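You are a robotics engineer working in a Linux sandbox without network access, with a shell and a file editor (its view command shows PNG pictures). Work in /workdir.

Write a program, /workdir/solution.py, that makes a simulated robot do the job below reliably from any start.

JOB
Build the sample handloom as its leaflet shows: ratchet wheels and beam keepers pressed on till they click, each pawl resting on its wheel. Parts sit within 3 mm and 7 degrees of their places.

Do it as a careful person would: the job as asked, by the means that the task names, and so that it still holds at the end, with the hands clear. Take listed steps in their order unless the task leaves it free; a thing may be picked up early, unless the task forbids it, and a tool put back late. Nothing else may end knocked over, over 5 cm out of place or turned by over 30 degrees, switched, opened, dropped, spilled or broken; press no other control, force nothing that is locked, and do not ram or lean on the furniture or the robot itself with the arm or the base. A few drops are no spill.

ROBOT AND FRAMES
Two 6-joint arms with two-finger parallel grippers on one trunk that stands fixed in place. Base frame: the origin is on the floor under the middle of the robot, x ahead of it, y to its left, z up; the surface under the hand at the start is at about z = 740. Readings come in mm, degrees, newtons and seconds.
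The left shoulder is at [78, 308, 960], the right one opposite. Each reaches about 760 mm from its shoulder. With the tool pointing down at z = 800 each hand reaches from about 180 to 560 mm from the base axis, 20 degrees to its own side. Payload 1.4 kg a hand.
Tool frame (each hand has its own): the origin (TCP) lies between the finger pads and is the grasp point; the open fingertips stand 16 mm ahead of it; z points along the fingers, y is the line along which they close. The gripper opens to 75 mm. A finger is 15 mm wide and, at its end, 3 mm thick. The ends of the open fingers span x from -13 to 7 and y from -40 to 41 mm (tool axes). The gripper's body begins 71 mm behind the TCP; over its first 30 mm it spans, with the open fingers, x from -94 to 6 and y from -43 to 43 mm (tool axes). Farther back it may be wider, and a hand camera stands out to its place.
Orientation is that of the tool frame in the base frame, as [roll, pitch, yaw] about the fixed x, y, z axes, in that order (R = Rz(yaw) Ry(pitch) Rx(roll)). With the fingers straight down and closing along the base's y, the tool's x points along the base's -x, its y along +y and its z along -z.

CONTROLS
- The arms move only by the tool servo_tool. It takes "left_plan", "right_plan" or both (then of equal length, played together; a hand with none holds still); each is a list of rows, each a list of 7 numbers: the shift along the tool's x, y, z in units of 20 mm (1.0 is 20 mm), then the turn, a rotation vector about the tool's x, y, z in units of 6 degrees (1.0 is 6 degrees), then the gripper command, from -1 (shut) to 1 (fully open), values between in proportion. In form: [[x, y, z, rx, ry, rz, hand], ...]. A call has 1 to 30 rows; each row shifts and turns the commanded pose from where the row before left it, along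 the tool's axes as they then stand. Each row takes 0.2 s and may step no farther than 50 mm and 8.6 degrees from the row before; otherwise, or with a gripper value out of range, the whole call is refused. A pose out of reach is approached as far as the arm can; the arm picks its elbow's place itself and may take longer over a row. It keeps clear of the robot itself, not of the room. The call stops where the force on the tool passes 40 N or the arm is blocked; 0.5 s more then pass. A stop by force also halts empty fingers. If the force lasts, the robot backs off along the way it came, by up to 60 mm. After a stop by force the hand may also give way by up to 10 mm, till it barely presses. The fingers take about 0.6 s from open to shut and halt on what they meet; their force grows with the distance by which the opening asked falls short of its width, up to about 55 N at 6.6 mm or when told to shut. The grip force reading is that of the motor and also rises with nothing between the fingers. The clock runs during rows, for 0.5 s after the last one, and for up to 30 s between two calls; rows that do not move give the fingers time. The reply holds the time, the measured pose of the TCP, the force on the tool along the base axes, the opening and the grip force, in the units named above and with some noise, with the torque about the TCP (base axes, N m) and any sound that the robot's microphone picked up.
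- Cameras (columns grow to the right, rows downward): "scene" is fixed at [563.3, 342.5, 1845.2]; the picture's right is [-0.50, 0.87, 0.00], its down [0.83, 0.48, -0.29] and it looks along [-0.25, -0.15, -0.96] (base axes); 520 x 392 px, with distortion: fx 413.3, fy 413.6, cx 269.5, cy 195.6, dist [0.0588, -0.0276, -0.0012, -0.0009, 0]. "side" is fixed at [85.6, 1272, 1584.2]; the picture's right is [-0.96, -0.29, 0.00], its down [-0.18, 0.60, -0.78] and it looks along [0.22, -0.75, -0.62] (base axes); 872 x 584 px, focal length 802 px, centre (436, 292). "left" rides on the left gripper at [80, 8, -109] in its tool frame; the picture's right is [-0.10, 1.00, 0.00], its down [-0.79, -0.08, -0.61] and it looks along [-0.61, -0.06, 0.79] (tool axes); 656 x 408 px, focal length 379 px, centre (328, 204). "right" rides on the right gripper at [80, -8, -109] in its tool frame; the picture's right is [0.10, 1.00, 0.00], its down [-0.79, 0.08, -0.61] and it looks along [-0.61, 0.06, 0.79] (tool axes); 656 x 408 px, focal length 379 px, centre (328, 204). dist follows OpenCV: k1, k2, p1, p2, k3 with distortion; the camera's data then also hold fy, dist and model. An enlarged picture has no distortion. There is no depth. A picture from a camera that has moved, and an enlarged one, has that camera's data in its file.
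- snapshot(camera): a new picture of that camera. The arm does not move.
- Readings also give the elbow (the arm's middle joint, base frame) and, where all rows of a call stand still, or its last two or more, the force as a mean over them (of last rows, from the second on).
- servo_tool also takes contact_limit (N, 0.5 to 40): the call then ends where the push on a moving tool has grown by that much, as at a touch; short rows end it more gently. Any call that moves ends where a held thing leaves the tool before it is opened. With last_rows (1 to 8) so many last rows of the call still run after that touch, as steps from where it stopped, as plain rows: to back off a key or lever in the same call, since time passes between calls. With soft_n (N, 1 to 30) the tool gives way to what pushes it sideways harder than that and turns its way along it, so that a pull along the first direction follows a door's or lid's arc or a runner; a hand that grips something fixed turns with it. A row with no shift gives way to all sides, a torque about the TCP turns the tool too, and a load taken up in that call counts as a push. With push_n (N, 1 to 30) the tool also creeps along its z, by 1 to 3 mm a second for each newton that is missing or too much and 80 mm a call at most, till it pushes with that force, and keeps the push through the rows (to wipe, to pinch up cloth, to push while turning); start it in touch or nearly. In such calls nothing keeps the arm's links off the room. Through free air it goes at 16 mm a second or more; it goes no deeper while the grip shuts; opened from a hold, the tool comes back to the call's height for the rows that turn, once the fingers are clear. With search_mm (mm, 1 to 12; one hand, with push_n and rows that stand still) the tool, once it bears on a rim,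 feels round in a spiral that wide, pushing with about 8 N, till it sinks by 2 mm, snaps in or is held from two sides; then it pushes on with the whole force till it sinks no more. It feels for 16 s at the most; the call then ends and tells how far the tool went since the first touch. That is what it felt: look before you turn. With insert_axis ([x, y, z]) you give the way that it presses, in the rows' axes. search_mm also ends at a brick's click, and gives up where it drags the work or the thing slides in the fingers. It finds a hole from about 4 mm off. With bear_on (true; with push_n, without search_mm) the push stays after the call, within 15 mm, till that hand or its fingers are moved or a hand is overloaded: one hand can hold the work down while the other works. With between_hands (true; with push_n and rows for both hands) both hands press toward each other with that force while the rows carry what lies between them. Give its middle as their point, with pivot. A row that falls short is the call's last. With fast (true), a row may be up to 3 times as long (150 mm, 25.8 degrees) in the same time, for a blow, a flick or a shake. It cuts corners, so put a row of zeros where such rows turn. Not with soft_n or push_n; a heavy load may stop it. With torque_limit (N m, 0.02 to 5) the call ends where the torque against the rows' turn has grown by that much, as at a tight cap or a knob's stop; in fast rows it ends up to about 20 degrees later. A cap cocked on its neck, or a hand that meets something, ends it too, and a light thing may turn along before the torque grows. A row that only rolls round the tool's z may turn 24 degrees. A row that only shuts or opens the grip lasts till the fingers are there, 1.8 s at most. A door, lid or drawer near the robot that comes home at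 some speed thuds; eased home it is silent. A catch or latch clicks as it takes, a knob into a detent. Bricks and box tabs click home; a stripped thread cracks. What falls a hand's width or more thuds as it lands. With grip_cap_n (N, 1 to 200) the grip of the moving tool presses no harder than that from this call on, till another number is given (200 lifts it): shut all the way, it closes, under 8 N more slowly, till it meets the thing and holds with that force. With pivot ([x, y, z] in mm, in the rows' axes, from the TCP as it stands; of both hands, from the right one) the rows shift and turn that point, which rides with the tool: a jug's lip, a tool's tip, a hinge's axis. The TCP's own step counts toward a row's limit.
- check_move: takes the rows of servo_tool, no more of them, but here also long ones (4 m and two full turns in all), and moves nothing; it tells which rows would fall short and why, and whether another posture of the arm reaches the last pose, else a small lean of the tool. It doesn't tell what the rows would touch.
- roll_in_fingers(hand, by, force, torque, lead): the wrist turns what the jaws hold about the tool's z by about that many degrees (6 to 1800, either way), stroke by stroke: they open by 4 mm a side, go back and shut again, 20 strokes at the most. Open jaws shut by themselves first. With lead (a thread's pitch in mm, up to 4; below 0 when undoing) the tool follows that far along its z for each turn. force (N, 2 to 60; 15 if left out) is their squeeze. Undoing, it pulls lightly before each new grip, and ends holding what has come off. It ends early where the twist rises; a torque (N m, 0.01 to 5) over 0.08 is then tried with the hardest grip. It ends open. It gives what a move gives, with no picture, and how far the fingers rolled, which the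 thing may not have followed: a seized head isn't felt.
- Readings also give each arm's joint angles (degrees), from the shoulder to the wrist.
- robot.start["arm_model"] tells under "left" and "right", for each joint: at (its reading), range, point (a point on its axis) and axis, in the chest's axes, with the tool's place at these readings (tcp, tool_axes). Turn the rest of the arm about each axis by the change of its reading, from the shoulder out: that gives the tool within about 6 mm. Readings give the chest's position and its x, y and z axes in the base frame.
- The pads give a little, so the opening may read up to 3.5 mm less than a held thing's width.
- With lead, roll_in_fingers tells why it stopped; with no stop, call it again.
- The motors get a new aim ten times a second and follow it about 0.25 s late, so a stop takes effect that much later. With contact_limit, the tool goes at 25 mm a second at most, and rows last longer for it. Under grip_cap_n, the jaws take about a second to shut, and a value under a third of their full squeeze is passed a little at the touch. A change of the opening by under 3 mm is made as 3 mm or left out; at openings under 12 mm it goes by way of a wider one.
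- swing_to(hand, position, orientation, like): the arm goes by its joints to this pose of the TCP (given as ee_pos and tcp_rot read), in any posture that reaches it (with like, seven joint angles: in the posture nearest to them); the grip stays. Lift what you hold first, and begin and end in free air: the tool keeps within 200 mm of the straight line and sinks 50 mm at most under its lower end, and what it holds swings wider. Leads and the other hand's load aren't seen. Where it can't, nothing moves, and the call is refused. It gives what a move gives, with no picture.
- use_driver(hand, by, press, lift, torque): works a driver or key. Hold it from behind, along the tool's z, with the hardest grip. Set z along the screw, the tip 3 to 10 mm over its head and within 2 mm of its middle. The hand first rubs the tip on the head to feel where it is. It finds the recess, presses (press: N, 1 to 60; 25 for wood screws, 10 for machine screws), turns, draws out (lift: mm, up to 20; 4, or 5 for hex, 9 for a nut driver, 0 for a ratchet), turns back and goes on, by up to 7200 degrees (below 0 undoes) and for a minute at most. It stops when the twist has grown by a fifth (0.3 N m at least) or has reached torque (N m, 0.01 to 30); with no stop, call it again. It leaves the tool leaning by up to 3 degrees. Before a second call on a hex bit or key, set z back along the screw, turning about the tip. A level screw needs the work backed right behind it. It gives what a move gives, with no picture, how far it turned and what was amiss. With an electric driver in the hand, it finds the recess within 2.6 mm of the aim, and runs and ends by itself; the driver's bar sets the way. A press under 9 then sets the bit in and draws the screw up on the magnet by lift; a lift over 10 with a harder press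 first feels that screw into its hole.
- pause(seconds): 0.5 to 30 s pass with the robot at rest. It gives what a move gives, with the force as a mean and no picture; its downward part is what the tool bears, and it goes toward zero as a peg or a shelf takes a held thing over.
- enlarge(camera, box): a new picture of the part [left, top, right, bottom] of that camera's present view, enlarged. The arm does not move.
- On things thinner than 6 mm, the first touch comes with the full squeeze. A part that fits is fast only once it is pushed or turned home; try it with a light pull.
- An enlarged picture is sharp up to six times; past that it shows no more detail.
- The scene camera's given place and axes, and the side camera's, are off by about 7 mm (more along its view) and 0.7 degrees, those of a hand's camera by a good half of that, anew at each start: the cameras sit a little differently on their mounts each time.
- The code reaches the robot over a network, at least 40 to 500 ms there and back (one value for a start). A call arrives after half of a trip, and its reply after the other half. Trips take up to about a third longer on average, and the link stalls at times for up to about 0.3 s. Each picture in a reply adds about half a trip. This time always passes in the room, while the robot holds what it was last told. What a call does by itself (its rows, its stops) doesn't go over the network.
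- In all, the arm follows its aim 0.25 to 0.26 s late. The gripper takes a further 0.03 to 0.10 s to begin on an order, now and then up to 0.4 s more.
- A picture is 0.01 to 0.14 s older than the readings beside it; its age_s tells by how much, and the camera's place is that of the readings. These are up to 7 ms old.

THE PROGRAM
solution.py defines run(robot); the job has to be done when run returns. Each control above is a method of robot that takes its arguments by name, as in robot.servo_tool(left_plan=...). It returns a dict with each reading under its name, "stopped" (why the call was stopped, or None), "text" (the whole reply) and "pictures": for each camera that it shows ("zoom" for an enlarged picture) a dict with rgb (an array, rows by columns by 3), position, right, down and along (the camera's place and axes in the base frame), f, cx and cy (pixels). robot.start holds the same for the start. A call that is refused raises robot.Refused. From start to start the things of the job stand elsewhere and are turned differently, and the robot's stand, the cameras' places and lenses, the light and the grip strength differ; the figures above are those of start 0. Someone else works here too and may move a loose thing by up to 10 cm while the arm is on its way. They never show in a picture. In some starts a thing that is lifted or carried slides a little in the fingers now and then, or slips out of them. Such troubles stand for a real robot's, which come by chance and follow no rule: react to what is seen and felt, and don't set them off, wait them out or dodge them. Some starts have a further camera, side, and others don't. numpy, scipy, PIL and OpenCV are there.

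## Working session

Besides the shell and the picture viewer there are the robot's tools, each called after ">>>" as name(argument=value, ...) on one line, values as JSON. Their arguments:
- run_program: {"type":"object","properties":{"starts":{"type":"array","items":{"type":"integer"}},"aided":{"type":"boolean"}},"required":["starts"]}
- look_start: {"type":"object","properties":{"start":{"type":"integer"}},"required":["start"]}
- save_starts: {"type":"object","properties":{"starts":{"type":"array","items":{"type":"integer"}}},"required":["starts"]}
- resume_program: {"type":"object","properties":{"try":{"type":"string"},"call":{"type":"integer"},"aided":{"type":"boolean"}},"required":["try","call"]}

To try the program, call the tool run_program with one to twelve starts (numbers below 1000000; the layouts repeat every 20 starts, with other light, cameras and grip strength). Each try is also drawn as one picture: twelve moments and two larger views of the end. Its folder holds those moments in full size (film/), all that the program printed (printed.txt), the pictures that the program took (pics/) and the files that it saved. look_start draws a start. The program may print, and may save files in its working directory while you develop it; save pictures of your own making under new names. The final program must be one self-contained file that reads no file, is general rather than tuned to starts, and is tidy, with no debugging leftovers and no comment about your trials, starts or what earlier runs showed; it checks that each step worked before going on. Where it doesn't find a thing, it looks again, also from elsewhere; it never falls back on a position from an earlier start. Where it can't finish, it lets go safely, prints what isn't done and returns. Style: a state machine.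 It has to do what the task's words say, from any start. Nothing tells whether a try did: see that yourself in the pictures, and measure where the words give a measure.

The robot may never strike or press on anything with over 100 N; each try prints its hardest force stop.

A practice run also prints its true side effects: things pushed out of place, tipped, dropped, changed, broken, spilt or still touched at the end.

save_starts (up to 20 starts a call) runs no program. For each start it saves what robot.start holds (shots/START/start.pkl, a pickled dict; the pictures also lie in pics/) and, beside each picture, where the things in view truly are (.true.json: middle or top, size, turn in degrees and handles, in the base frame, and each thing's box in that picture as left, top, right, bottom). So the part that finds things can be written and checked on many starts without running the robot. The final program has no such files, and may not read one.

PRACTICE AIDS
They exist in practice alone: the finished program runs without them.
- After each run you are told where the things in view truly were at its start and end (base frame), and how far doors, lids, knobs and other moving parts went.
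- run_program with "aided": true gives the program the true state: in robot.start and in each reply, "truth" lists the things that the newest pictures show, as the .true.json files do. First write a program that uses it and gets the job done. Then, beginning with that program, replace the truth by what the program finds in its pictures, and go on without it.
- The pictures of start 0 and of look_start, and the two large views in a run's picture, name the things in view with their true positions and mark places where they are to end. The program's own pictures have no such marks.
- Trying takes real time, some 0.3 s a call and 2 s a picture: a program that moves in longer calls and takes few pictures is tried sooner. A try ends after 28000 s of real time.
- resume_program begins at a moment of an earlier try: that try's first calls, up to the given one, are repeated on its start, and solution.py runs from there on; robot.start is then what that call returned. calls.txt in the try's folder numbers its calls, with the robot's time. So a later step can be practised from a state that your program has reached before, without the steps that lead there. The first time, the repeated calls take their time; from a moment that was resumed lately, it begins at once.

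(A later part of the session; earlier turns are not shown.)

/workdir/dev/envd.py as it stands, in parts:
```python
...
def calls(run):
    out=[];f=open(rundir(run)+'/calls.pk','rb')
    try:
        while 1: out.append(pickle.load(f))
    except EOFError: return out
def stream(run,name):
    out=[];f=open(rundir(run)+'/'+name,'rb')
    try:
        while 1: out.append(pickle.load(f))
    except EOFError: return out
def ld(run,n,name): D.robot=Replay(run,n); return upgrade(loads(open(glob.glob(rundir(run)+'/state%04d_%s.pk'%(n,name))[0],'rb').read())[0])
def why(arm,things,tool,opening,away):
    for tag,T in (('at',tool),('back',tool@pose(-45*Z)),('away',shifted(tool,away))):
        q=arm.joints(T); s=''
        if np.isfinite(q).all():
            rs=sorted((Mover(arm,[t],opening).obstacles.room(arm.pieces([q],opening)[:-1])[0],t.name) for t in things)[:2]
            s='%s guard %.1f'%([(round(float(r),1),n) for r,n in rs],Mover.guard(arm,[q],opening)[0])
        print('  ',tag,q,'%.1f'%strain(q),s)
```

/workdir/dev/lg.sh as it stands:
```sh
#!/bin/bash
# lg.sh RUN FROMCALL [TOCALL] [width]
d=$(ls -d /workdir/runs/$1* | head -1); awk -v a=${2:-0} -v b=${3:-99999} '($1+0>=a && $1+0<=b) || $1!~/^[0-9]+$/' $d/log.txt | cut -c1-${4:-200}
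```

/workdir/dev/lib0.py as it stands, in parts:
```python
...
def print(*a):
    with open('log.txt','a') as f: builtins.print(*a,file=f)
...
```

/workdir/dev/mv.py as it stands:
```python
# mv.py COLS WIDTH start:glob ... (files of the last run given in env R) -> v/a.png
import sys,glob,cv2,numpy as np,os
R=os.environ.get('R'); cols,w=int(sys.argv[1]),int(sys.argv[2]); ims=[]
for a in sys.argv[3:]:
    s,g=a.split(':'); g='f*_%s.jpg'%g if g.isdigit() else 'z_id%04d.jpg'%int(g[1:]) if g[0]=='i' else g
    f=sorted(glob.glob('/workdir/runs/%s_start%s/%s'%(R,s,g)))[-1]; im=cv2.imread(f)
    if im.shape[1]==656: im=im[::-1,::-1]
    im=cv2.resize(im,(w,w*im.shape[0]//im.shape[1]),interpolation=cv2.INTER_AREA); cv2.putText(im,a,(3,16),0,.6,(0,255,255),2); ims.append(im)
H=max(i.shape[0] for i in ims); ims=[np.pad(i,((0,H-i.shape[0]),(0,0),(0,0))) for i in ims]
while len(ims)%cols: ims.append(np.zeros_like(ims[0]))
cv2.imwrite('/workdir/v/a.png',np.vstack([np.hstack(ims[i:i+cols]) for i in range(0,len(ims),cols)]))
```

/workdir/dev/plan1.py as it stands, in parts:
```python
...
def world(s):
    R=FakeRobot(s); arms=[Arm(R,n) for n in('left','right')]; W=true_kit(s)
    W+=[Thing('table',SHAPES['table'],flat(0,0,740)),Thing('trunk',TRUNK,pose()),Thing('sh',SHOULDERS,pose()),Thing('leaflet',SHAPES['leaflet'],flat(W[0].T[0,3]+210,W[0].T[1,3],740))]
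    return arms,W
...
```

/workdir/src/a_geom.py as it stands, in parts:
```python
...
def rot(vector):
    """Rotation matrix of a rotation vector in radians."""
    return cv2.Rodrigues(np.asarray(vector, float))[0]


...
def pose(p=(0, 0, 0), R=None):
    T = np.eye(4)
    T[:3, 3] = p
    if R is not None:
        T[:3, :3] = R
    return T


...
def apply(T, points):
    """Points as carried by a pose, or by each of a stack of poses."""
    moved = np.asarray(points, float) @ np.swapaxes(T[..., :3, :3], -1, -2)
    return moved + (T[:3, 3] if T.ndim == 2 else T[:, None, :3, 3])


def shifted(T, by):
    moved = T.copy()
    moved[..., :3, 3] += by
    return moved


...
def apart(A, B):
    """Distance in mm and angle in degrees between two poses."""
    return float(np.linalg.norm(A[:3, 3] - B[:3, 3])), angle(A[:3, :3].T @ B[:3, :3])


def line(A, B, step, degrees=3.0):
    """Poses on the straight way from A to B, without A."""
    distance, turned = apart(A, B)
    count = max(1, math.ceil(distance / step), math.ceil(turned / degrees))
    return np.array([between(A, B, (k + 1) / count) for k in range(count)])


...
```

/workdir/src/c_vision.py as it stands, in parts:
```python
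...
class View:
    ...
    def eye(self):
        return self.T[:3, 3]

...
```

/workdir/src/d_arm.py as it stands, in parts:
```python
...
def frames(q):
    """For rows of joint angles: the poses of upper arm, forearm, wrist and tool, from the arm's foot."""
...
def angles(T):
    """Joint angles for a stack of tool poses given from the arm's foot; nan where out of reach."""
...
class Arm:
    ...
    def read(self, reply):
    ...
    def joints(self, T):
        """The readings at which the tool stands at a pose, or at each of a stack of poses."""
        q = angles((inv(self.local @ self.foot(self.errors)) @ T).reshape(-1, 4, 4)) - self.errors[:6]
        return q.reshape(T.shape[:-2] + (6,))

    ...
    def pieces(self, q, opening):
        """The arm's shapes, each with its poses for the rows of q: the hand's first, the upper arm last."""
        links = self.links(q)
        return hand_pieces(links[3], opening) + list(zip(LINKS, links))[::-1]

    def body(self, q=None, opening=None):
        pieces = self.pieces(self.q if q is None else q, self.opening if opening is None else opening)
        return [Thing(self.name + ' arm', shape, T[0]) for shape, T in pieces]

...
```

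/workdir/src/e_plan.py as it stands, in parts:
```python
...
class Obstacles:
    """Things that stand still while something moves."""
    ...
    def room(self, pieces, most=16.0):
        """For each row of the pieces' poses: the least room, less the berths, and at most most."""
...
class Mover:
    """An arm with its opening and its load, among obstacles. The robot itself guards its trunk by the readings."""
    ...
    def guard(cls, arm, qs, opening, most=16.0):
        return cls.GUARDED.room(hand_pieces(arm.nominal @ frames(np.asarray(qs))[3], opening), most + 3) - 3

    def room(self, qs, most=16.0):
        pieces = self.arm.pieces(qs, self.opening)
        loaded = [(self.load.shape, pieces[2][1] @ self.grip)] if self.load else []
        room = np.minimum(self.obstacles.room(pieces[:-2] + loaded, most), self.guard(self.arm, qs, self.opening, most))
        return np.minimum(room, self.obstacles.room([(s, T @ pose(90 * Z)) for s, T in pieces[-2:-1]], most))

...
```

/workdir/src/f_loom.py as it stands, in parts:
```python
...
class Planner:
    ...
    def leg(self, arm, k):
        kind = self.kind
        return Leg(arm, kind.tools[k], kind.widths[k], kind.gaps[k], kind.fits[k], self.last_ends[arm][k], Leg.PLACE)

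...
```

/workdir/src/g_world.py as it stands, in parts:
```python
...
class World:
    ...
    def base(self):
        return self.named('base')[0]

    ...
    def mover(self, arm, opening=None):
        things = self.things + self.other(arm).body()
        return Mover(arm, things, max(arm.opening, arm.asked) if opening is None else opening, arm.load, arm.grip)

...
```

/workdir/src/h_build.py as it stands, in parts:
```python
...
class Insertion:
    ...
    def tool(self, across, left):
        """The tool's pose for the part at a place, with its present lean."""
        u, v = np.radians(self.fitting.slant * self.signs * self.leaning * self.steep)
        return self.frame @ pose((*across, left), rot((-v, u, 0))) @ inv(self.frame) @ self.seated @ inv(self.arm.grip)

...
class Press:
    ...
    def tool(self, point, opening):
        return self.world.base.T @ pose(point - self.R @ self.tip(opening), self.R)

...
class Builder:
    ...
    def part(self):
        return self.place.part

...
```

```bash
cd /workdir; cat > dev/t.py <<'E'
exec(open('/workdir/dev/envd.py').read())
run='049_start43'; J={n:(qs,q) for n,name,qs,q,F,k in stream(run,'joints.pk')}
b=ld(run,666,'insert'); arm=b.world.arms[1]
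for n,name,kw,r in calls(run):
    if n in (679,739,804):
        T=frames(J[n-1][0][-1:])[3,0]
        for row in kw['right_plan']: T=T@pose(np.array(row[:3])*20,rot(np.radians(np.array(row[3:6])*6)))
        aim=angles(T[None])[0]; arm.read(r); print(n,aim,arm.q,apart(T,frames(arm.q[None])[3,0]), 'before',J[n-1][0][-1],J[n-1][1], apart(*frames(np.array([J[n-1][0][-1],J[n-1][1]]))[3]))
        print(Mover.guard(arm,[aim,arm.q,J[n-1][0][-1]],14), (arm.nominal@T)[:3,3], r['right_ee_pos'])
        for t in b.world.things+b.world.arms[0].body(): 
            x=Obstacles([t]).room(arm.pieces([arm.q],14),30.)[0]
            if x<20 and t is not arm.load: print('   ',t.name,'%.1f'%x,[round(float(Obstacles([t]).room([p],30.)[0]),1) for p in arm.pieces([arm.q],14)])
E
python3 dev/t.py | tail -30
```

```text
679 [ 72.9  42.   76.4  32.5 -19.1 -64.2] [ 72.   42.8  77.8  42.3 -23.3 -61.8] (61.11758013654436, 13.69845676582452) before [ 74.1  55.9  52.8  60.5 -26.3 -64.6] [ 73.6  55.6  54.6  63.5 -27.4 -63.4] (23.41909801726266, 5.159382596121565)
[16.   7.6 12.7] [235.8 213.9 869.7] [240.7, 159.1, 843.1]
    trunk 5.9 [30.0, 30.0, 30.0, 5.9, 30.0, 30.0, 30.0]
    shoulders -45.6 [30.0, 30.0, 30.0, 18.0, 30.0, 16.0, -45.6]
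    cloth beam 4.3 [6.4, 4.3, 30.0, 30.0, 30.0, 30.0, 30.0]
    pinned side 1.1 [19.6, 1.1, 29.0, 30.0, 30.0, 30.0, 30.0]
    rail 13.6 [13.9, 13.6, 30.0, 30.0, 30.0, 30.0, 30.0]
739 [ 71.9  41.3  79.1  35.  -19.5 -63.1] [ 71.2  42.3  79.6  42.4 -23.3 -62.1] (44.66544101977342, 10.151965221624828) before [ 73.9  54.5  55.   57.3 -24.7 -64.9] [ 72.9  55.6  55.1  63.6 -26.8 -63.8] (35.91845630786851, 8.307849847474337)
[16.   4.5 16. ] [238.7 188.1 856. ] [243.9, 147.6, 837.9]
    trunk 2.4 [30.0, 30.0, 30.0, 2.4, 30.0, 30.0, 30.0]
    shoulders -45.4 [30.0, 30.0, 30.0, 18.0, 30.0, 16.0, -45.4]
    cloth beam 1.5 [15.9, 1.5, 30.0, 30.0, 30.0, 30.0, 30.0]
    pinned side 6.3 [26.9, 6.3, 29.0, 30.0, 30.0, 30.0, 30.0]
    rail 15.1 [21.0, 15.1, 30.0, 30.0, 30.0, 30.0, 30.0]
804 [ 72.3  43.1  73.8  34.7 -16.9 -63.8] [ 71.4  44.2  74.9  44.9 -21.6 -61.7] (62.92045980946257, 14.09568197478568) before [ 73.5  57.9  48.3  63.6 -24.2 -64.3] [ 73.1  58.5  48.2  68.2 -25.7 -63.7] (23.01968026943713, 5.549411497121149)
[16.  12.5 16. ] [236.  216.4 871.2] [241.5, 160.4, 842.9]
    trunk 11.2 [30.0, 30.0, 30.0, 11.2, 30.0, 30.0, 30.0]
    shoulders -45.1 [30.0, 30.0, 30.0, 18.0, 30.0, 16.0, -45.1]
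    cloth beam 4.6 [6.7, 4.6, 30.0, 30.0, 30.0, 30.0, 30.0]
    pinned side -0.1 [18.6, -0.1, 29.0, 30.0, 30.0, 30.0, 30.0]
    rail 15.0 [15.2, 15.0, 30.0, 30.0, 30.0, 30.0, 30.0]
```

View /workdir/runs/049_start43/film/11_1139s.png

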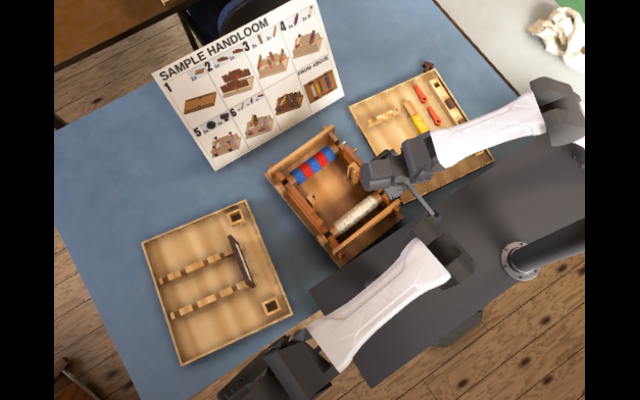

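```bash
cd /workdir; cat > dev/t.py <<'E'
exec(open('/workdir/dev/envd.py').read())
rows=[]
for d in sorted(glob.glob('/workdir/runs/04[6-9]*')):
    run=os.path.basename(d)
    if not os.path.exists(d+'/joints.pk'): continue
    for n,name,qs,q,F,k in stream(run,'joints.pk'):
        a=apart(*frames(np.array([qs[-1],q]))[3]); rows.append((a[0],a[1],run,n,len(qs),qs[-1]-q))
print(len(rows))
for r in sorted(rows,key=lambda r:-r[0])[:14]: print('%.0f %.1f'%r[:2],*r[2:])
print()
for r in sorted(rows,key=lambda r:-r[1])[:14]: print('%.0f %.1f'%r[:2],*r[2:])
print(np.histogram([r[0] for r in rows],[0,10,20,30,35,40,45,50,60,70,100])[0], np.histogram([r[1] for r in rows],[0,4,6,8,9,10,11,12,14,20])[0])
E
python3 dev/t.py | tail -32
```

```text
31054
96 15.2 047_start22 1215 3 [-0.1  6.3  3.6  5.1  1.8 -0.8]
91 17.0 047_start32 1012 4 [ 4.6  6.3  4.7  3.3  7.9 -3. ]
91 17.0 047_start32 1013 6 [ 4.5  6.3  4.7  3.3  7.9 -3. ]
87 20.3 047_start38 785 4 [ 0.5  5.9  5.3  7.7  7.  -1.9]
87 20.1 047_start38 786 6 [ 0.5  5.8  5.3  7.5  7.  -1.9]
85 13.2 047_start22 1214 3 [-0.1  5.3  3.7  4.   1.6 -0.7]
83 7.8 047_start31 936 3 [-4.2  6.9  2.4 -6.7 -5.9  2.7]
83 7.4 047_start31 937 6 [-4.2  6.6  3.  -7.2 -5.6  3.2]
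82 13.0 046_start33 1177 3 [ 0.   6.7  3.8  2.5 -0.6 -0.1]
79 14.8 047_start32 1011 6 [ 3.8  5.7  3.8  3.   6.7 -2.4]
79 14.7 047_start32 1010 4 [ 3.9  5.7  3.9  3.   6.6 -2.4]
78 10.4 049_start47 1613 2 [-0.2  7.1  4.8 -3.3 -6.   0.1]
77 9.3 047_start22 855 3 [ -4.5   6.9   2.3 -10.   -7.9   3.4]
77 9.3 047_start22 856 6 [ -4.5   6.9   2.4 -10.   -7.9   3.3]

87 20.3 047_start38 785 4 [ 0.5  5.9  5.3  7.7  7.  -1.9]
87 20.1 047_start38 786 6 [ 0.5  5.8  5.3  7.5  7.  -1.9]
75 17.2 047_start38 783 4 [ 0.5  5.2  4.5  6.2  6.1 -1.6]
76 17.2 047_start38 784 6 [ 0.5  5.2  4.6  6.1  6.1 -1.6]
91 17.0 047_start32 1012 4 [ 4.6  6.3  4.7  3.3  7.9 -3. ]
91 17.0 047_start32 1013 6 [ 4.5  6.3  4.7  3.3  7.9 -3. ]
77 16.8 049_start48 665 4 [ 2.6  4.8  4.5  5.5  6.8 -2.4]
77 16.6 049_start48 666 6 [ 2.6  4.8  4.6  5.3  6.6 -2.6]
57 16.2 046_start25 976 14 [ -1.7  -3.2   1.1 -12.9   6.4   0.7]
57 16.2 046_start25 974 14 [ -1.6  -3.3   1.2 -13.    6.2   0.7]
56 16.1 046_start25 978 14 [ -1.7  -3.2   1.1 -12.8   6.3   0.9]
57 15.9 046_start25 968 14 [ -1.6  -3.    0.9 -12.6   6.2   0.7]
57 15.9 046_start25 970 14 [ -1.5  -3.    0.9 -12.7   6.1   0.7]
57 15.9 046_start25 966 14 [ -1.7  -3.1   0.9 -12.5   6.3   0.9]
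[21792  4705  2676   682   386   250   201   270    53    39] [26661  2693   938   236   165   116    96   107    40]
```

```bash
cd /workdir; cat > dev/t.py <<'E'
exec(open('/workdir/dev/envd.py').read())
rows=[]
def off(a,b): return apart(*frames(np.array([a,b]))[3])
for d in sorted(glob.glob('/workdir/runs/0[34]*')):
    run=os.path.basename(d)
    if not os.path.exists(d+'/joints.pk'): continue
    last={}
    for n,name,qs,q,F,k in stream(run,'joints.pk'):
        if name in last and n-last[name][0]<=4:
            a0,q0=last[name][1:]
            e=off(qs[-1],q)
            if e[0]>30: rows.append((*e,*off(a0,q0),*off(a0,qs[-1]),*off(q0,q),len(qs),run,n,qs[-1]-q,qs[-1]-a0))
        last[name]=(n,qs[-1],q)
f='err %.0f %.1f | before %.0f %.1f | cmd %.0f %.1f | moved %.0f %.1f | rows %d %s %d'
for key in (lambda r:r[0]-r[2],lambda r:r[5],lambda r:np.abs(r[-1]).max()):
    for r in sorted(rows,key=lambda r:-key(r))[:7]: print(f%r[:11],*r[11:])
    print()
E
python3 dev/t.py | tail -32
```

```text
err 110 24.2 | before 11 0.8 | cmd 241 13.6 | moved 132 26.8 | rows 9 032_start0 1029 [ 5.1  0.7 -1.6 -9.6 21.4 -9.4] [ 37.3   7.1 -10.2   3.5   0.4 -50.7]
err 61 13.5 | before 7 2.0 | cmd 57 13.6 | moved 3 2.1 | rows 15 047_start21 535 [ -0.   -1.1  -1.5 -10.6   1.5   2. ] [  0.2  -2.3  -0.4 -10.6   1.1   2.2]
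err 60 13.4 | before 7 1.6 | cmd 56 13.3 | moved 3 1.6 | rows 14 047_start29 839 [ -0.1  -1.1  -1.4 -10.8  -0.8   1.4] [  0.2  -2.3  -0.5 -10.4  -0.8   1.9]
err 61 13.1 | before 8 1.9 | cmd 56 13.6 | moved 3 2.3 | rows 14 049_start59 612 [  0.2  -0.9  -1.9 -10.2   0.2   1.7] [  0.2  -2.5  -0.2 -10.6   0.1   2. ]
err 57 12.2 | before 4 0.5 | cmd 60 13.6 | moved 7 1.8 | rows 16 049_start59 610 [ 0.3 -0.8 -1.8 -9.5  0.   1.5] [  0.1  -1.8  -1.4 -10.3   0.1   2.1]
err 58 13.2 | before 7 2.2 | cmd 54 13.2 | moved 2 2.2 | rows 14 046_start25 910 [-0.2 -1.1 -1.7 -9.7  4.1 -1.1] [-0.1 -2.3 -0.5 -9.8  3.4 -1.5]
err 56 13.3 | before 5 1.7 | cmd 58 13.3 | moved 5 1.5 | rows 15 047_start32 871 [  0.8  -1.2  -0.3 -10.3   3.7  -2. ] [  0.9  -1.7  -0.4 -10.1   3.6  -1.6]

err 35 5.1 | before 6 5.1 | cmd 398 25.5 | moved 399 25.7 | rows 12 049_start55 735 [-6.  -3.6 -3.9  5.   7.2  3.7] [ 79.2  -7.6 -33.7  22.5  -5.2 -69.6]
err 37 9.0 | before 5 0.8 | cmd 44 23.4 | moved 10 15.4 | rows 12 047_start32 1492 [ 0.7  1.3  0.9  5.3  4.6 -0.1] [-6.9  8.8 -6.5 14.9 18.3  3.6]
err 54 12.1 | before 22 5.5 | cmd 37 19.6 | moved 6 13.1 | rows 10 047_start21 533 [ 0.1 -1.4 -1.2 -9.3  1.1  1.7] [ -0.7 -10.4  11.1 -20.2   2.2   2.1]
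err 52 11.8 | before 22 5.5 | cmd 33 19.5 | moved 6 13.1 | rows 10 049_start52 526 [ 0.7 -1.2 -0.7 -8.7  3.6 -1.6] [ -1.1 -16.5  29.2 -31.1   7.1   0.3]
err 48 11.2 | before 24 5.1 | cmd 31 19.4 | moved 6 13.4 | rows 10 047_start38 743 [ 0.2  1.4  1.6  7.7  2.2 -1.5] [ -1.3   9.8 -13.9  22.8   4.7   0. ]
err 49 11.3 | before 22 5.6 | cmd 32 18.9 | moved 5 13.2 | rows 10 049_start47 796 [ 0.2 -0.9 -1.  -9.1 -2.3  1.4] [  3.2 -10.2   9.6 -17.2  -6.3  -2.7]
err 40 9.7 | before 19 4.7 | cmd 27 18.0 | moved 5 13.1 | rows 10 047_start22 808 [ 0.7 -0.8 -0.5 -7.   5.1 -0.9] [ -2.6  -8.4  13.  -18.5  11.7   3. ]

err 35 5.1 | before 6 5.1 | cmd 398 25.5 | moved 399 25.7 | rows 12 049_start55 735 [-6.  -3.6 -3.9  5.   7.2  3.7] [ 79.2  -7.6 -33.7  22.5  -5.2 -69.6]
err 110 24.2 | before 11 0.8 | cmd 241 13.6 | moved 132 26.8 | rows 9 032_start0 1029 [ 5.1  0.7 -1.6 -9.6 21.4 -9.4] [ 37.3   7.1 -10.2   3.5   0.4 -50.7]
err 52 11.8 | before 22 5.5 | cmd 33 19.5 | moved 6 13.1 | rows 10 049_start52 526 [ 0.7 -1.2 -0.7 -8.7  3.6 -1.6] [ -1.1 -16.5  29.2 -31.1   7.1   0.3]
err 43 9.7 | before 41 9.5 | cmd 44 8.4 | moved 45 8.1 | rows 12 046_start24 999 [-1.3  4.1  0.4  4.1  4.   0.4] [ -2.   11.1 -27.8  22.7   4.5   2.3]
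err 46 8.0 | before 50 8.0 | cmd 8 13.0 | moved 4 12.5 | rows 7 049_start55 1250 [ 0.   1.8  1.4  4.3 -3.   0.1] [  2.5   2.2 -16.3  27.8  -8.    9.3]
err 36 7.7 | before 35 8.1 | cmd 4 11.9 | moved 4 12.2 | rows 6 047_start32 847 [ 0.6 -0.8 -1.2 -4.8  2.5 -1. ] [ -1.7 -14.8  27.6 -24.3   4.8   1.4]
err 39 9.4 | before 19 9.4 | cmd 139 11.1 | moved 137 11.1 | rows 12 046_start24 1003 [ 0.1  0.2  1.8  6.5  4.2 -0. ] [-14.   16.6  13.8 -25.4   1.5  15.9]
```

```bash
cd /workdir; cat > dev/t.py <<'E'
exec(open('/workdir/dev/envd.py').read())
run='049_start43'; J={n:(qs,q) for n,name,qs,q,F,k in stream(run,'joints.pk')}
b=ld(run,666,'insert'); arm=b.world.arms[1]; print(b.world.arms[0].q, arm.errors)
arm.errors[:]=0; arm.local=np.eye(4)
for n,name,kw,r in calls(run):
    if n in (679,739,804):
        T=frames(J[n-1][0][-1:])[3,0]; print(n,r['text'][-900:] if n==739 else '')
        for row in kw['right_plan']:
            T=T@pose(np.array(row[:3])*20,rot(np.radians(np.array(row[3:6])*6)))
            aim=angles(T[None])[0]
        for q in (J[n-1][0][-1],J[n-1][1],aim):
          print(q,[[round(float(Obstacles([t]).room([p],40.)[0]),1) for p in arm.pieces([q],14)[3:6]] for t in b.world.things[1:3]])
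E
python3 dev/t.py | tail -42 | cut -c1-220
```

```text
[ 95.1 -15.  105.3  59.7   0.1  -0.2] [-0.5 -0.4  0.7  6.   1.4 -2.  23.5  8.  -5.4 -0.9 -0.5]
679 
[ 74.1  55.9  52.8  60.5 -26.3 -64.6] [[15.7, 40.0, 40.0], [18.0, 16.0, 16.0]]
[ 73.6  55.6  54.6  63.5 -27.4 -63.4] [[9.1, 40.0, 40.0], [18.0, 16.0, 16.0]]
[ 72.9  42.   76.4  32.5 -19.1 -64.2] [[27.1, 40.0, 40.0], [18.0, 16.0, 16.0]]
739 clock: 1061.7
left_ee_pos: [32.6, 577.7, 1043.1]
left_tcp_rot: [179.6, 30.0, -85.1]
left_contact_force: [0.5, 0.1, 0.3]
left_moment: [0.0, 0.0, 0.03]
left_opening: 53.6
left_grip_force: 0.1
left_joint angles: [-95.5, -15.0, 0.0, 105.4, 59.6, 90.1, -0.5]
left_elbow: [64.9, 252.1, 1215.0]
right_ee_pos: [243.9, 147.6, 837.9]
right_tcp_rot: [176.1, 27.6, -175.1]
right_contact_force: [-0.6, -0.3, 0.0]
right_moment: [-0.06, -0.01, -0.02]
right_opening: 13.3
right_grip_force: 54.8
right_joint angles: [71.3, 42.3, 0.0, 79.7, 42.3, 113.4, 62.1]
right_elbow: [123.0, -113.1, 1154.9]
right joints allow a turn about the tool's z of: [50.0, -110.0]
chest position: [-0.1, 0.0, 960.0]
chest axes: [[1.0, 0.0, 0.0], [0.0, 1.0, 0.0], [0.0, 0.0, 1.0]]
stops so far: 3
stopped in row 6 (right hand): the arm was blocked; the commanded pose is now the measured one
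[ 73.9  54.5  55.   57.3 -24.7 -64.9] [[19.0, 40.0, 40.0], [18.0, 16.0, 16.0]]
[ 72.9  55.6  55.1  63.6 -26.8 -63.8] [[8.4, 40.0, 40.0], [18.0, 17.9, 16.0]]
[ 71.9  41.3  79.1  35.  -19.5 -63.1] [[19.5, 40.0, 40.0], [18.0, 16.0, 16.0]]
804 
[ 73.5  57.9  48.3  63.6 -24.2 -64.3] [[22.5, 40.0, 40.0], [18.0, 16.0, 16.0]]
[ 73.1  58.5  48.2  68.2 -25.7 -63.7] [[17.3, 40.0, 40.0], [18.0, 19.5, 16.0]]
[ 72.3  43.1  73.8  34.7 -16.9 -63.8] [[33.2, 40.0, 40.0], [18.0, 16.0, 16.0]]
```

```bash
cd /workdir; cat > dev/t.py <<'E'
exec(open('/workdir/dev/envd.py').read())
for d in sorted(glob.glob('/workdir/runs/049*')):
    run=os.path.basename(d); f=sorted(glob.glob(d+'/state*'))[-1]; n,name=os.path.basename(f)[5:-3].split('_',1)
    b=ld(run,int(n),name); s=int(run.split('start')[1]); w=b.world
    t=json.load(open(sorted(glob.glob('/workdir/shots/%d/pics/*scene*.true.json'%(s%20)))[0])); t=t if isinstance(t,list) else t['things']
    f0=sorted(glob.glob(d+'/state*calibrate*'))[0]; b0=ld(run,int(os.path.basename(f0)[5:9]),'calibrate')
    tb=[x for x in t if 'base' in x['name']][0]
    print(s,*[str(a.errors)+str(len(a.sightings)) for a in w.arms], 'base est-true',apply(b0.world.base.T,b0.world.base.shape.middle)[:2]-np.array(tb.get('centre',tb.get('middle')))[:2])
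E
python3 dev/t.py | tail -42 | cut -c1-220; cat runs/049_start43/calls.txt | sed -n '679p;739p' | cut -c1-400
```

```text
40 [  1.    0.3  -0.   -1.9  -3.2  -2.8 -11.8   7.1   0.6   0.5  -0.3]25 [ -0.2   0.5  -0.8  -3.   -0.4   3.9 -20.1  12.1  -1.4   0.   -0.4]16 base est-true [-3.4  6.4]
43 [ 0.7  0.8 -0.4  2.1 -0.7  4.6  3.8  6.9 -1.4  0.3 -0.5]15 [-0.5 -0.4  0.7  6.   1.4 -2.  23.5  8.  -5.4 -0.9 -0.5]6 base est-true [-3.8  5.2]
44 [ 0.7  0.7  0.5  3.  -2.2  2.9 23.3  5.  -0.9  0.4 -0.8]21 [-0.5  0.3 -0.4  0.8  0.7  0.1  8.5  6.7 -5.3 -0.4 -0.8]12 base est-true [9.6 1.8]
45 [ -0.    1.2  -0.   -2.1  -0.1  -1.  -13.    4.3   1.6  -0.   -1.2]21 [ -0.1   0.5  -1.5  -0.8  -0.5   1.9 -15.    5.9  -4.7  -0.1  -0.4]8 base est-true [-2.9  4.2]
47 [-0.   0.9 -0.4  1.9  0.1 -1.7  1.6  4.6 -2.6  0.1 -0.9]33 [ -0.1   0.4  -1.8  -2.6   1.2  -3.4 -23.9  -1.2  -5.4  -0.7  -0.4]10 base est-true [-3.8  6.7]
48 [  0.1   0.3  -0.1  -0.1   0.3   0.7 -10.1   6.5  -0.3   0.2  -0.4]23 [  0.1   0.4  -0.2  -1.8  -0.5  -1.  -15.9  10.   -0.7  -0.3  -0.5]15 base est-true [-8.3  8. ]
50 [ 0.2  0.6  0.6  3.1 -0.7  1.5  9.8  7.8 -2.4 -0.  -1.1]24 [-0.2  0.6 -1.   0.3  0.9 -1.1 -7.4  6.4 -3.3 -0.3 -0.6]10 base est-true [-5.4  6.1]
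52 [ -0.3   0.5   0.   -2.    1.1   1.  -12.5   5.7   0.2   0.1  -0.7]26 [  0.2   0.1  -0.1  -1.1  -1.2   0.8 -10.7   7.8  -2.6  -0.   -0.6]12 base est-true [-4.   6.1]
55 [-0.7  0.3  0.7  2.1  2.2  0.1  3.4  5.  -1.9 -0.2 -0.8]28 [ -0.9   1.2  -0.8  -1.3   2.3   1.9 -16.8   7.7  -1.2  -0.4  -0.8]14 base est-true [-7.   6.9]
57 [ 0.3  0.2  0.7  3.  -1.1  1.7  9.2  6.7 -3.8 -0.5 -0.9]15 [-0.7 -0.1 -1.   0.5  2.1  0.8 -9.1  8.  -8.4 -0.4 -0.9]3 base est-true [-5.4  5.9]
58 [ -0.1   0.6  -2.1   2.2   0.2   6.   -4.4  -9.3 -10.4  -0.2  -0.8]11 [  0.1   0.2   0.    3.6  -1.6   1.    5.8 -11.8  -4.8   0.1  -0.3]3 base est-true [ -4.3 -12.7]
59 [-0.3  0.6  0.2  0.2  1.   0.8 -2.8  5.7 -1.1  0.3 -0.9]22 [ 0.3 -0.1 -0.4 -0.1 -1.4 -2.2 -5.7  8.6 -2.  -0.3 -0. ]22 base est-true [-3.6  6.5]
679 987.2 s servo_tool
739 1061.7 s servo_tool
```

```bash
cd /workdir; bash dev/lg.sh 049_start52 852 1000 150 | grep -v -E "TEXT|GUESS" | head -70
```

```text
852       C0 tip [ 1.9 -0.8 -1.5] open 0.0 F [ 3.  -2.7  0.4] off 2 0.5 True
853 == check keeper clock 1284 real 1075
856    fit 128  sc 624 cam [ 1.7  1.5 -0. ] 0.2 | keeper 0.83/223 [1.2 2.  0. ] 1.0 | fittings tray 0.79/162 [1.2 1.7 0. ] 0.2 | base 0.83/145  | plai
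856    placed 0.6 1.1
856    play plai[0.2 0.2 0. ] pinn[0.3 0.4 0. ] post[-0. -0.  0.] post[-0.1 -0.2 -0. ] rail[0.2 0.  0. ] clot[-0.   0.4  0. ] warp[0.1 1.  0. ] whee[-
856 == choose keeper clock 1284 real 1079
856 == plan keeper clock 1284 real 1079
856    PLAN keeper 4.0 [('left', 'place')]
856 == spot keeper clock 1284 real 1081
860    fit 129  sc 71 cam [-0.6 -0.5 -1.4] 0.4 | keeper 1.00/75 [-0.6 -4.3 -0.4] 1.0 | fittings tray 0.81/162 [ 0.  -4.5  0. ] 0.0 0.2s
863    fit 130  sc 68 cam [ 0.  -0.3  0.6] 0.3 | keeper 1.00/63 [-1.2  0.6 -0.3] 0.5 | fittings tray 0.81/160 [-0.4  0.6  0. ] 0.1 0.1s
863 == grasp keeper clock 1301 real 1087
871    SETBACK the way is out of reach
871 == recover keeper clock 1311 real 1092
876    fit 131  sc 142 cam [-0. -0.  0.] 0.0 | fittings tray 0.82/269 [-0.8 -0.2  0. ] 0.2 | shuttle 0.60/84 [-0.7 -0.2  0. ] 0.2 | pawl 0.90/60  | pa
877    fit 132  sc 436 cam [-0. -0.  0.] 0.0 | base 0.77/221 [ 0.6 -0.2  0. ] 0.0 | cloth beam 0.84/147 [ 0.6 -0.2  0. ] 0.0 | warp beam 0.79/223  | w
878    fit 133  sc 115 cam [-0. -0.  0.] 0.0 | frame tray 0.77/262 [-0. -0.  0.] 0.0 | heddle 0.94/151 [-0. -0.  0.] 0.0 0.1s
878 == weigh keeper clock 1315 real 1098
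879    fit 134  sc 55 cam [-1.5  0.1 -1.3] 0.2 | fittings tray 0.79/164 [1.6 0.3 0. ] 0.0 | keeper 0.95/42 [0.8 0.2 0.6] 0.8 0.3s
879 == plan keeper clock 1315 real 1099
879    PLAN keeper 0.4 [('left', 'place')]
879 == carry keeper clock 1315 real 1099
881    fit 135  sc 216 cam [0.7 1.7 1. ] 0.4 | fittings tray 0.07/165 [-1.7 -1.3  0. ] 0.1 | base 0.84/31 [-0.  -0.4  0. ] 0.0 | plain side 0.94/18  |
882 == insert keeper clock 1327 real 1107
888    fit 136  sc 535 cam [ 0.8 -1.3 -0.1] 0.2 | fittings tray 0.07/247 [-1.3  0.2  0. ] 0.2 | base 0.96/70 [-0.2 -0.4  0. ] 0.0 | frame tray 0.00/1 
888     measure shift [ 0.1  0.1 -0. ] at [-3.8 -0.9 30.6] tilt [-0.3 11.5 -0.1] F [-0.3 -0.1  1.6] 
889     hover [ 1 -1] at [-4.  -0.8 27.8] tilt [-0.4 12.   0. ] F [-2.6  0.7 -0.4] 
890       L at [-3.7 -0.6 23.2] tilt [-0.4 11.9 -0.1] F [ 1.3 -0.3  0.5] 
891       L at [-2.5 -0.7 21.2] tilt [-0.5 11.7 -0.1] F [ 4.3 -1.9  1.3] 
892       L at [-3.9  0.4 18.7] tilt [-0.4 12.  -0.1] F [0.4 0.1 0.7] 
893       L at [-4.5  0.7 16.9] tilt [-0.2 12.  -0.2] F [-0.8 -0.4  1.7] 
894       L at [-4.9 -0.5 16.8] tilt [-0.2 12.1 -0.2] F [-0.8  0.6  2.2] 
895       B4 at [-5.  -0.5 16.6] tilt [-0.2 12.  -0.2] F [-1.3  0.4  3.5] 
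896       B4 at [-4.9 -0.3 16.8] tilt [-0.2 12.  -0.2] F [ 2.1 -1.3  4.3] 
897       B4[0.5 0. ] at [-4.9 -0.5 16.6] tilt [-0.  12.  -0.2] F [-1.1 -0.2  3. ] 
898       B4[1. 0.] at [-4.5 -0.  16.6] tilt [-0.1 12.2 -0.1] F [-4.8  2.3  2.1] 
899       B4[1.5 0. ] at [-4.1  0.6 16.6] tilt [ 0.  12.1 -0. ] F [-5.6  1.3  2.5] 
900       B4[2. 0.] at [-3.7  0.6 16.7] tilt [-0.1 11.7 -0.1] F [ 1.7 -0.6  4.7] 
901       B4[2.5 0. ] at [ 2.  -0.2 15.4] tilt [-0.2 10.8 -0.1] F [-4.6  2.   2. ] 
902       B4[3. 0.] at [ 1.6 -0.5 11.5] tilt [-0.1 11.  -0.1] F [-5.7  2.4  0.7] 
903       B5[0.8 0. ] at [ 1.1 -0.5 11.3] tilt [ 0.3 12.1 -0.2] F [-4.  -0.1  4.7] 
904       B5[0.8 0. ] at [1.6 0.1 1.5] tilt [-0.3  0.6 -0. ] F [ 2.9 -1.5  1.4] 
905       B8 at [1.5 0.9 0.3] tilt [-0.2  0.2 -0.1] F [-4.6  1.3  7.6] 
906       B8 at [1.4 0.5 0.5] tilt [-0.1  0.2 -0.2] F [-1.2 -0.2  9.2] 
907       B8 at [1.4 0.3 0.6] tilt [-0.1  0.2 -0.2] F [-0.6  0.6  9.3] 
907     ATTEMPT keeper True
908       B0 at [ 2.1 -0.2  1.5] tilt [-0.1  0.1 -0.2] F [ 1.6 -1.   0.8] 
913    fit 137  sc 497 cam [-0.7  0.2 -0.4] 0.1 | fittings tray 0.12/186 [ 1.  -0.4  0. ] 0.6 | base 0.87/106 [ 0.  -0.1  0. ] 0.0 | plain side 0.93/1
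913     measure shift [ 0.1  0.3 -0. ] at [-0.6  0.1  2.9] tilt [0.  0.9 0. ] F [ 1.8 -0.3  0.2] 
917       L at [ 0.1 -0.3  1.9] tilt [ 0.  -0.2 -0.1] F [1.6 0.  1.3] 
917 == release keeper clock 1362 real 1138
919 == press keeper clock 1365 real 1139
922    fit 138  sc 245 cam [-0.3  0.8  0.1] 0.2 | fittings tray 0.09/157 [1.9 1.8 0. ] 0.5 | base 0.79/56 [-1.1 -0.3  0. ] 0.5 | pinned side 0.95/157 
927       C3 tip [-0.7  0.1 -0.6] open 0.0 F [-5.4  2.9  2.1] off 8 1.1 False
928       C5 tip [-0.7 -0.5 -0.6] open 0.0 F [ 1.4 -0.4  5. ] off 14 2.0 False
929       C7 tip [-1.1 -1.  -0.9] open 0.0 F [ 1.6 -0.4  6.8] off 19 2.7 False
930       C9 tip [-0.5 -0.5 -1.5] open 0.0 F [-2.6  1.7 10.1] off 24 3.3 False
931       C11 tip [-0.7 -0.4 -1.6] open 0.0 F [-0.3  0.1 10.4] off 30 4.0 False
932       C13 tip [-0.5 -0.1 -1.7] open 0.0 F [ 2.7 -0.6 12.3] off 36 4.9 False
933       C15 tip [-1.  -0.4 -2.8] open 0.0 F [ 1.9 -0.6 15.6] off 40 5.7 True
934       C9 tip [-0.5  0.2 -2.1] open 0.0 F [ 2.  -0.2 10.8] off 26 3.7 True
935       C3 tip [ 0.2  0.7 -1.1] open 0.0 F [ 6.  -2.8  3.8] off 9 1.5 True
936       C0 tip [-0.2  1.4 -0.4] open 0.0 F [-0.5  0.1  0.2] off 2 0.5 True
937 == check keeper clock 1390 real 1153
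940    fit 139  sc 679 cam [ 1.5  1.5 -0.8] 0.5 | keeper 0.89/236 [2.5 1.4 0.1] 0.4 | fittings tray 0.06/154 [-1.7 -0.8  0. ] 0.2 | base 0.76/174  | p
940    placed 0.8 0.5
940    play plai[0.4 0.2 0. ] pinn[ 0.3  0.2 -0. ] post[ 0. -0.  0.] post[0.1 0.1 0. ] rail[0.2 0.3 0. ] clot[-0.3  1.   0. ] warp[-0.   1.9  0. ] whe
940 == choose keeper clock 1390 real 1156
940 == plan keeper clock 1390 real 1156
940    PLAN keeper 6.7 [('left', 'place')]
```

```bash
cd /workdir; cat > dev/t.py <<'E'
exec(open('/workdir/dev/envd.py').read())
run='049_start52'
for n,name,qs,q,F,k in stream(run,'joints.pk'):
    if 863<n<882: print(n,name,len(qs),qs[-1],q,F)
b=ld(run,863,'grasp'); leg=b.legs[0]; arm=leg.arm
why(arm,[t for t in b.world.things if t is not b.part],b.part.T@leg.tool,leg.opening,45*Z)
b=ld(run,871,'recover'); arm=b.world.arms[0]; print(arm.tool, arm.joints(line(arm.aimed,shifted(arm.aimed,45*Z),8.)))
b=ld(run,879,'carry'); arm=b.world.arms[0]; print(arm.tool[:3,3], b.world.mover(arm).room([arm.q]))
E
python3 dev/t.py | tail -42 | cut -c1-220; bash dev/lg.sh 049_start52 940 1000 150 | grep -v -E "TEXT|GUESS|fit" | head -30
```

```text
864 left 3 [-61.   71.8  23.5  78.6  10.3  56.7] [-61.2  73.7  20.3  80.5  10.4  56.9] [ 0.4 -0.5 -0.5]
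865 left 3 [-60.4  73.   27.6  73.7   9.8  55.9] [-60.6  72.2  29.3  73.   10.   56.4] [ 2.9 -5.6  0.7]
866 left 1 [-60.4  73.   27.6  73.7   9.8  55.9] [-60.4  74.5  24.4  75.5   9.8  55.7] [-5.2  7.1  1. ]
867 left 2 [-60.   74.4  28.6  71.2   9.7  55.6] [-60.1  76.1  25.2  73.1   9.8  55.4] [ 3.5 -8.4 -1.8]
868 left 1 [-60.   74.4  28.6  71.2   9.7  55.6] [-60.1  75.2  27.4  71.6   9.7  55.4] [ 2.9 -6.2  0.7]
869 left 1 [-60.   74.4  28.6  71.2   9.7  55.6] [-60.1  75.7  26.   72.9   9.8  55.7] [-1.6  2.2  1.4]
870 left 3 [-60.   74.4  28.6  71.2   9.7  55.6] [-60.1  75.3  27.1  72.    9.8  55.7] [ 1.4 -0.3 -0.1]
871 left 1 [-60.   74.4  28.6  71.2   9.7  55.6] [-60.1  75.3  27.1  72.    9.8  55.7] [ 0.1 -1.2  1. ]
872 right 1 [-94.8 -15.1 105.7  59.9  -0.4   0.2] [-94.7 -15.3 106.3  59.6  -0.7   0.3] [0.7 0.3 0.7]
873 right 3 [-94.8 -15.1 105.7  59.9  -0.4   0.2] [-94.8 -15.3 106.3  59.6  -0.5   0.3] [ 0.1 -1.   0.7]
874 left 1 [-60.1  75.3  27.1  72.    9.8  55.7] [-60.1  75.3  27.2  72.    9.8  55.7] [ 0.8 -1.1  1.3]
875 left 3 [-60.1  75.3  27.1  72.    9.8  55.7] [-60.1  75.3  27.2  72.    9.8  55.7] [-0.7 -1.1 -0.1]
880 left 14 [-18.4  27.8  91.   49.7   3.7  19.5] [-17.8  28.1  91.7  49.5   3.8  19.4] [ 3.3 -2.6 -0.1]
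   at [-60.   74.4  28.6  71.2   9.7  55.6] 2.3 [(2.4, 'fittings tray'), (7.2, 'trunk')] guard 13.5
   back [-60.9  72.2  23.1  79.1   9.8  56.5] 5.2 [(16.0, 'base'), (16.0, 'cloth beam')] guard 16.0
   away [-60.    nan   nan   nan   9.7  55.5] inf 
[[  -1.     0.1    0.2  308.5]
 [   0.1    1.    -0.  -161.2]
 [  -0.2    0.    -1.   784.4]
 [   0.     0.     0.     1. ]] [[-60.   74.6  26.6  73.    9.7  55.6]
 [-60.   75.   24.   75.2   9.7  55.6]
 [-60.   76.1  20.1  78.    9.7  55.6]
 [-60.    nan   nan   nan   9.7  55.5]
 [-60.    nan   nan   nan   9.7  55.5]
 [-60.    nan   nan   nan   9.7  55.5]]
[ 307.1 -160.8  783.2] [-7.2]
940    placed 0.8 0.5
940    play plai[0.4 0.2 0. ] pinn[ 0.3  0.2 -0. ] post[ 0. -0.  0.] post[0.1 0.1 0. ] rail[0.2 0.3 0. ] clot[-0.3  1.   0. ] warp[-0.   1.9  0. ] whe
940 == choose keeper clock 1390 real 1156
940 == plan keeper clock 1390 real 1156
940    PLAN keeper 6.7 [('left', 'place')]
940 == spot keeper clock 1390 real 1157
944    SETBACK the keeper is not where it was
944 == recover keeper clock 1403 real 1163
948 == search keeper clock 1408 real 1165
963    ident 10s [(76, 133), (74, 141), (90, 143)]
963    EXAMINE ('0.57', 'from', array([ 414.2, -125. ,  767.1]), 'to', array([ 414.6, -123.4,  779. ]), 'up', [0.0, 0.05, -1.0])
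971    ident 9s [(78, 134), (82, 141), (91, 142)]
971    EXAMINE ('0.61', 'from', array([ 407.4, -115.1,  783.5]), 'to', array([ 414.5, -123.4,  779. ]), 'up', [-0.01, 0.03, -1.0])
971 == plan keeper clock 1452 real 1206
971    PLAN keeper 11.2 [('right', 'pass'), ('left', 'place')]
971 == spot keeper clock 1452 real 1207
974 == grasp keeper clock 1466 real 1212
983    SETBACK the fingers missed the keeper
983 == recover keeper clock 1477 real 1215
988 == search keeper clock 1482 real 1217
```

```bash
cd /workdir; cat dev/idt.py; R=049 python3 dev/mv.py 1 1300 52:i963 52:i971; cat src/b_models.py | sed -n 1,135p | grep -n -A14 -E "def keeper|PACKING|fittings_tray" | head -90
```

```text
exec(open('/workdir/dev/envd.py').read())
def ident(f):
    D.robot=Replay(f.split('/')[-2]); s,pack,guess,truth=loads(open(f,'rb').read()); views=[]
    for d,png in pack:
        v=View.__new__(View); v.__dict__.update(d); v.rgb=cv2.imdecode(png,1).astype(np.float32); views.append(v)
    return s,views,guess
87:def fittings_tray_shape():
88-    solids = tray_solids((-128, 148)) + [box((-125, 125), (-111.3, -85), (5.5, 26.5), TAN)]
89-    for ys in ((28, 41.5), (54.5, 105.5), (118.5, 131)):
90-        solids += mirrored(lambda s: box((s * 81, s * 89), ys, (5.5, 37.5), TAN))
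91-    return Shape(solids, spacing=3)
92-
93-
94-SHAPES = {
95-    'table': Shape([box((-200, 1200), (-900, 1200), (-30, 0), ANY, seen=False)]),
96-    'leaflet': Shape([Solid([(x, y, z) for x, z in ((0, 0), (150, 258), (190, 0)) for y in (-210, 210)], WHITE)],
97-                     spacing=6, berth=12),
98-    'base': base_shape(),
99-    'frame tray': frame_tray_shape(),
100:    'fittings tray': fittings_tray_shape(),
101-    'plain side': side_shape(False),
102-    'pinned side': side_shape(True),
103-    'rail': Shape(comb([-103, -92, -78, 78, 92, 103], 5, [0, 18, 0, 18, 0], [44] * 5, WOOD)),
104-    'post': Shape([box((-12, 12), (-10, 10), (0, 40), WOOD), box((-12, 12), (-10, 2), (40, 110), WOOD)]
105-                  + mirrored(lambda s: box((s * 5.6, s * 12), (2, 10), (40, 110), WOOD))),
106-    'heddle': Shape([box((-61.5, 61.5), (-5, 5), zs, BROWN) for zs in ((0, 12.5), (77.3, 90))]
107-                    + mirrored(lambda s: box((s * 52, s * 61.5), (-5, 5), (12.5, 77.3), BROWN))
108-                    + [box((-55, 55), (-1, 1), (5, 85), METAL, seen=False)]),
109-    'cloth beam': beam_shape([((-60, 60), 17, WHITE)]),
110-    'warp beam': beam_shape([((24 * k - 60, 24 * k - 36), 20, (BLUE, CRIMSON)[k % 2]) for k in range(5)]),
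111-    'shuttle': Shape([box((-100, 100), (-10.8, 10.8), (-5, 5), WOOD),
112-                      Solid([(s * x, t * y, u * z) for x, y, z in ((53.5, 10.8, 6.5), (50.5, 13.5, 6.5), (50.5, 10.8, 9.5))
113-                             for s in (-1, 1) for t in (-1, 1) for u in (-1, 1)], YELLOW, soft=True)]),
114-    'wheel': wheel_shape(),
--
126:PACKING = {
127-    'frame tray': [('plain side', flat(0, 0, 9)), ('pinned side', flat(0, -44, 9)), ('rail', flat(0, -102, 9)),
128-                   ('rail', flat(0, -144, 9)), ('heddle', flat(0, -186, 9)),
129-                   ('post', flat(-122, -210, 9, 90)), ('post', flat(122, -210, 9, 90))],
130-    'fittings tray': [('cloth beam', flat(0, 112, 32)), ('warp beam', flat(0, 48, 32)), ('shuttle', flat(0, 0, 15.5))]
131-    + [('wheel', flat(x, -50, 13)) for x in (-115, -45)] + [('pawl', flat(x, -50, 11)) for x in (8, 86)]
132-    + [('keeper', flat(x, -98, 27)) for x in (-105, -35, 35, 105)],
133-}
134-
135-
```

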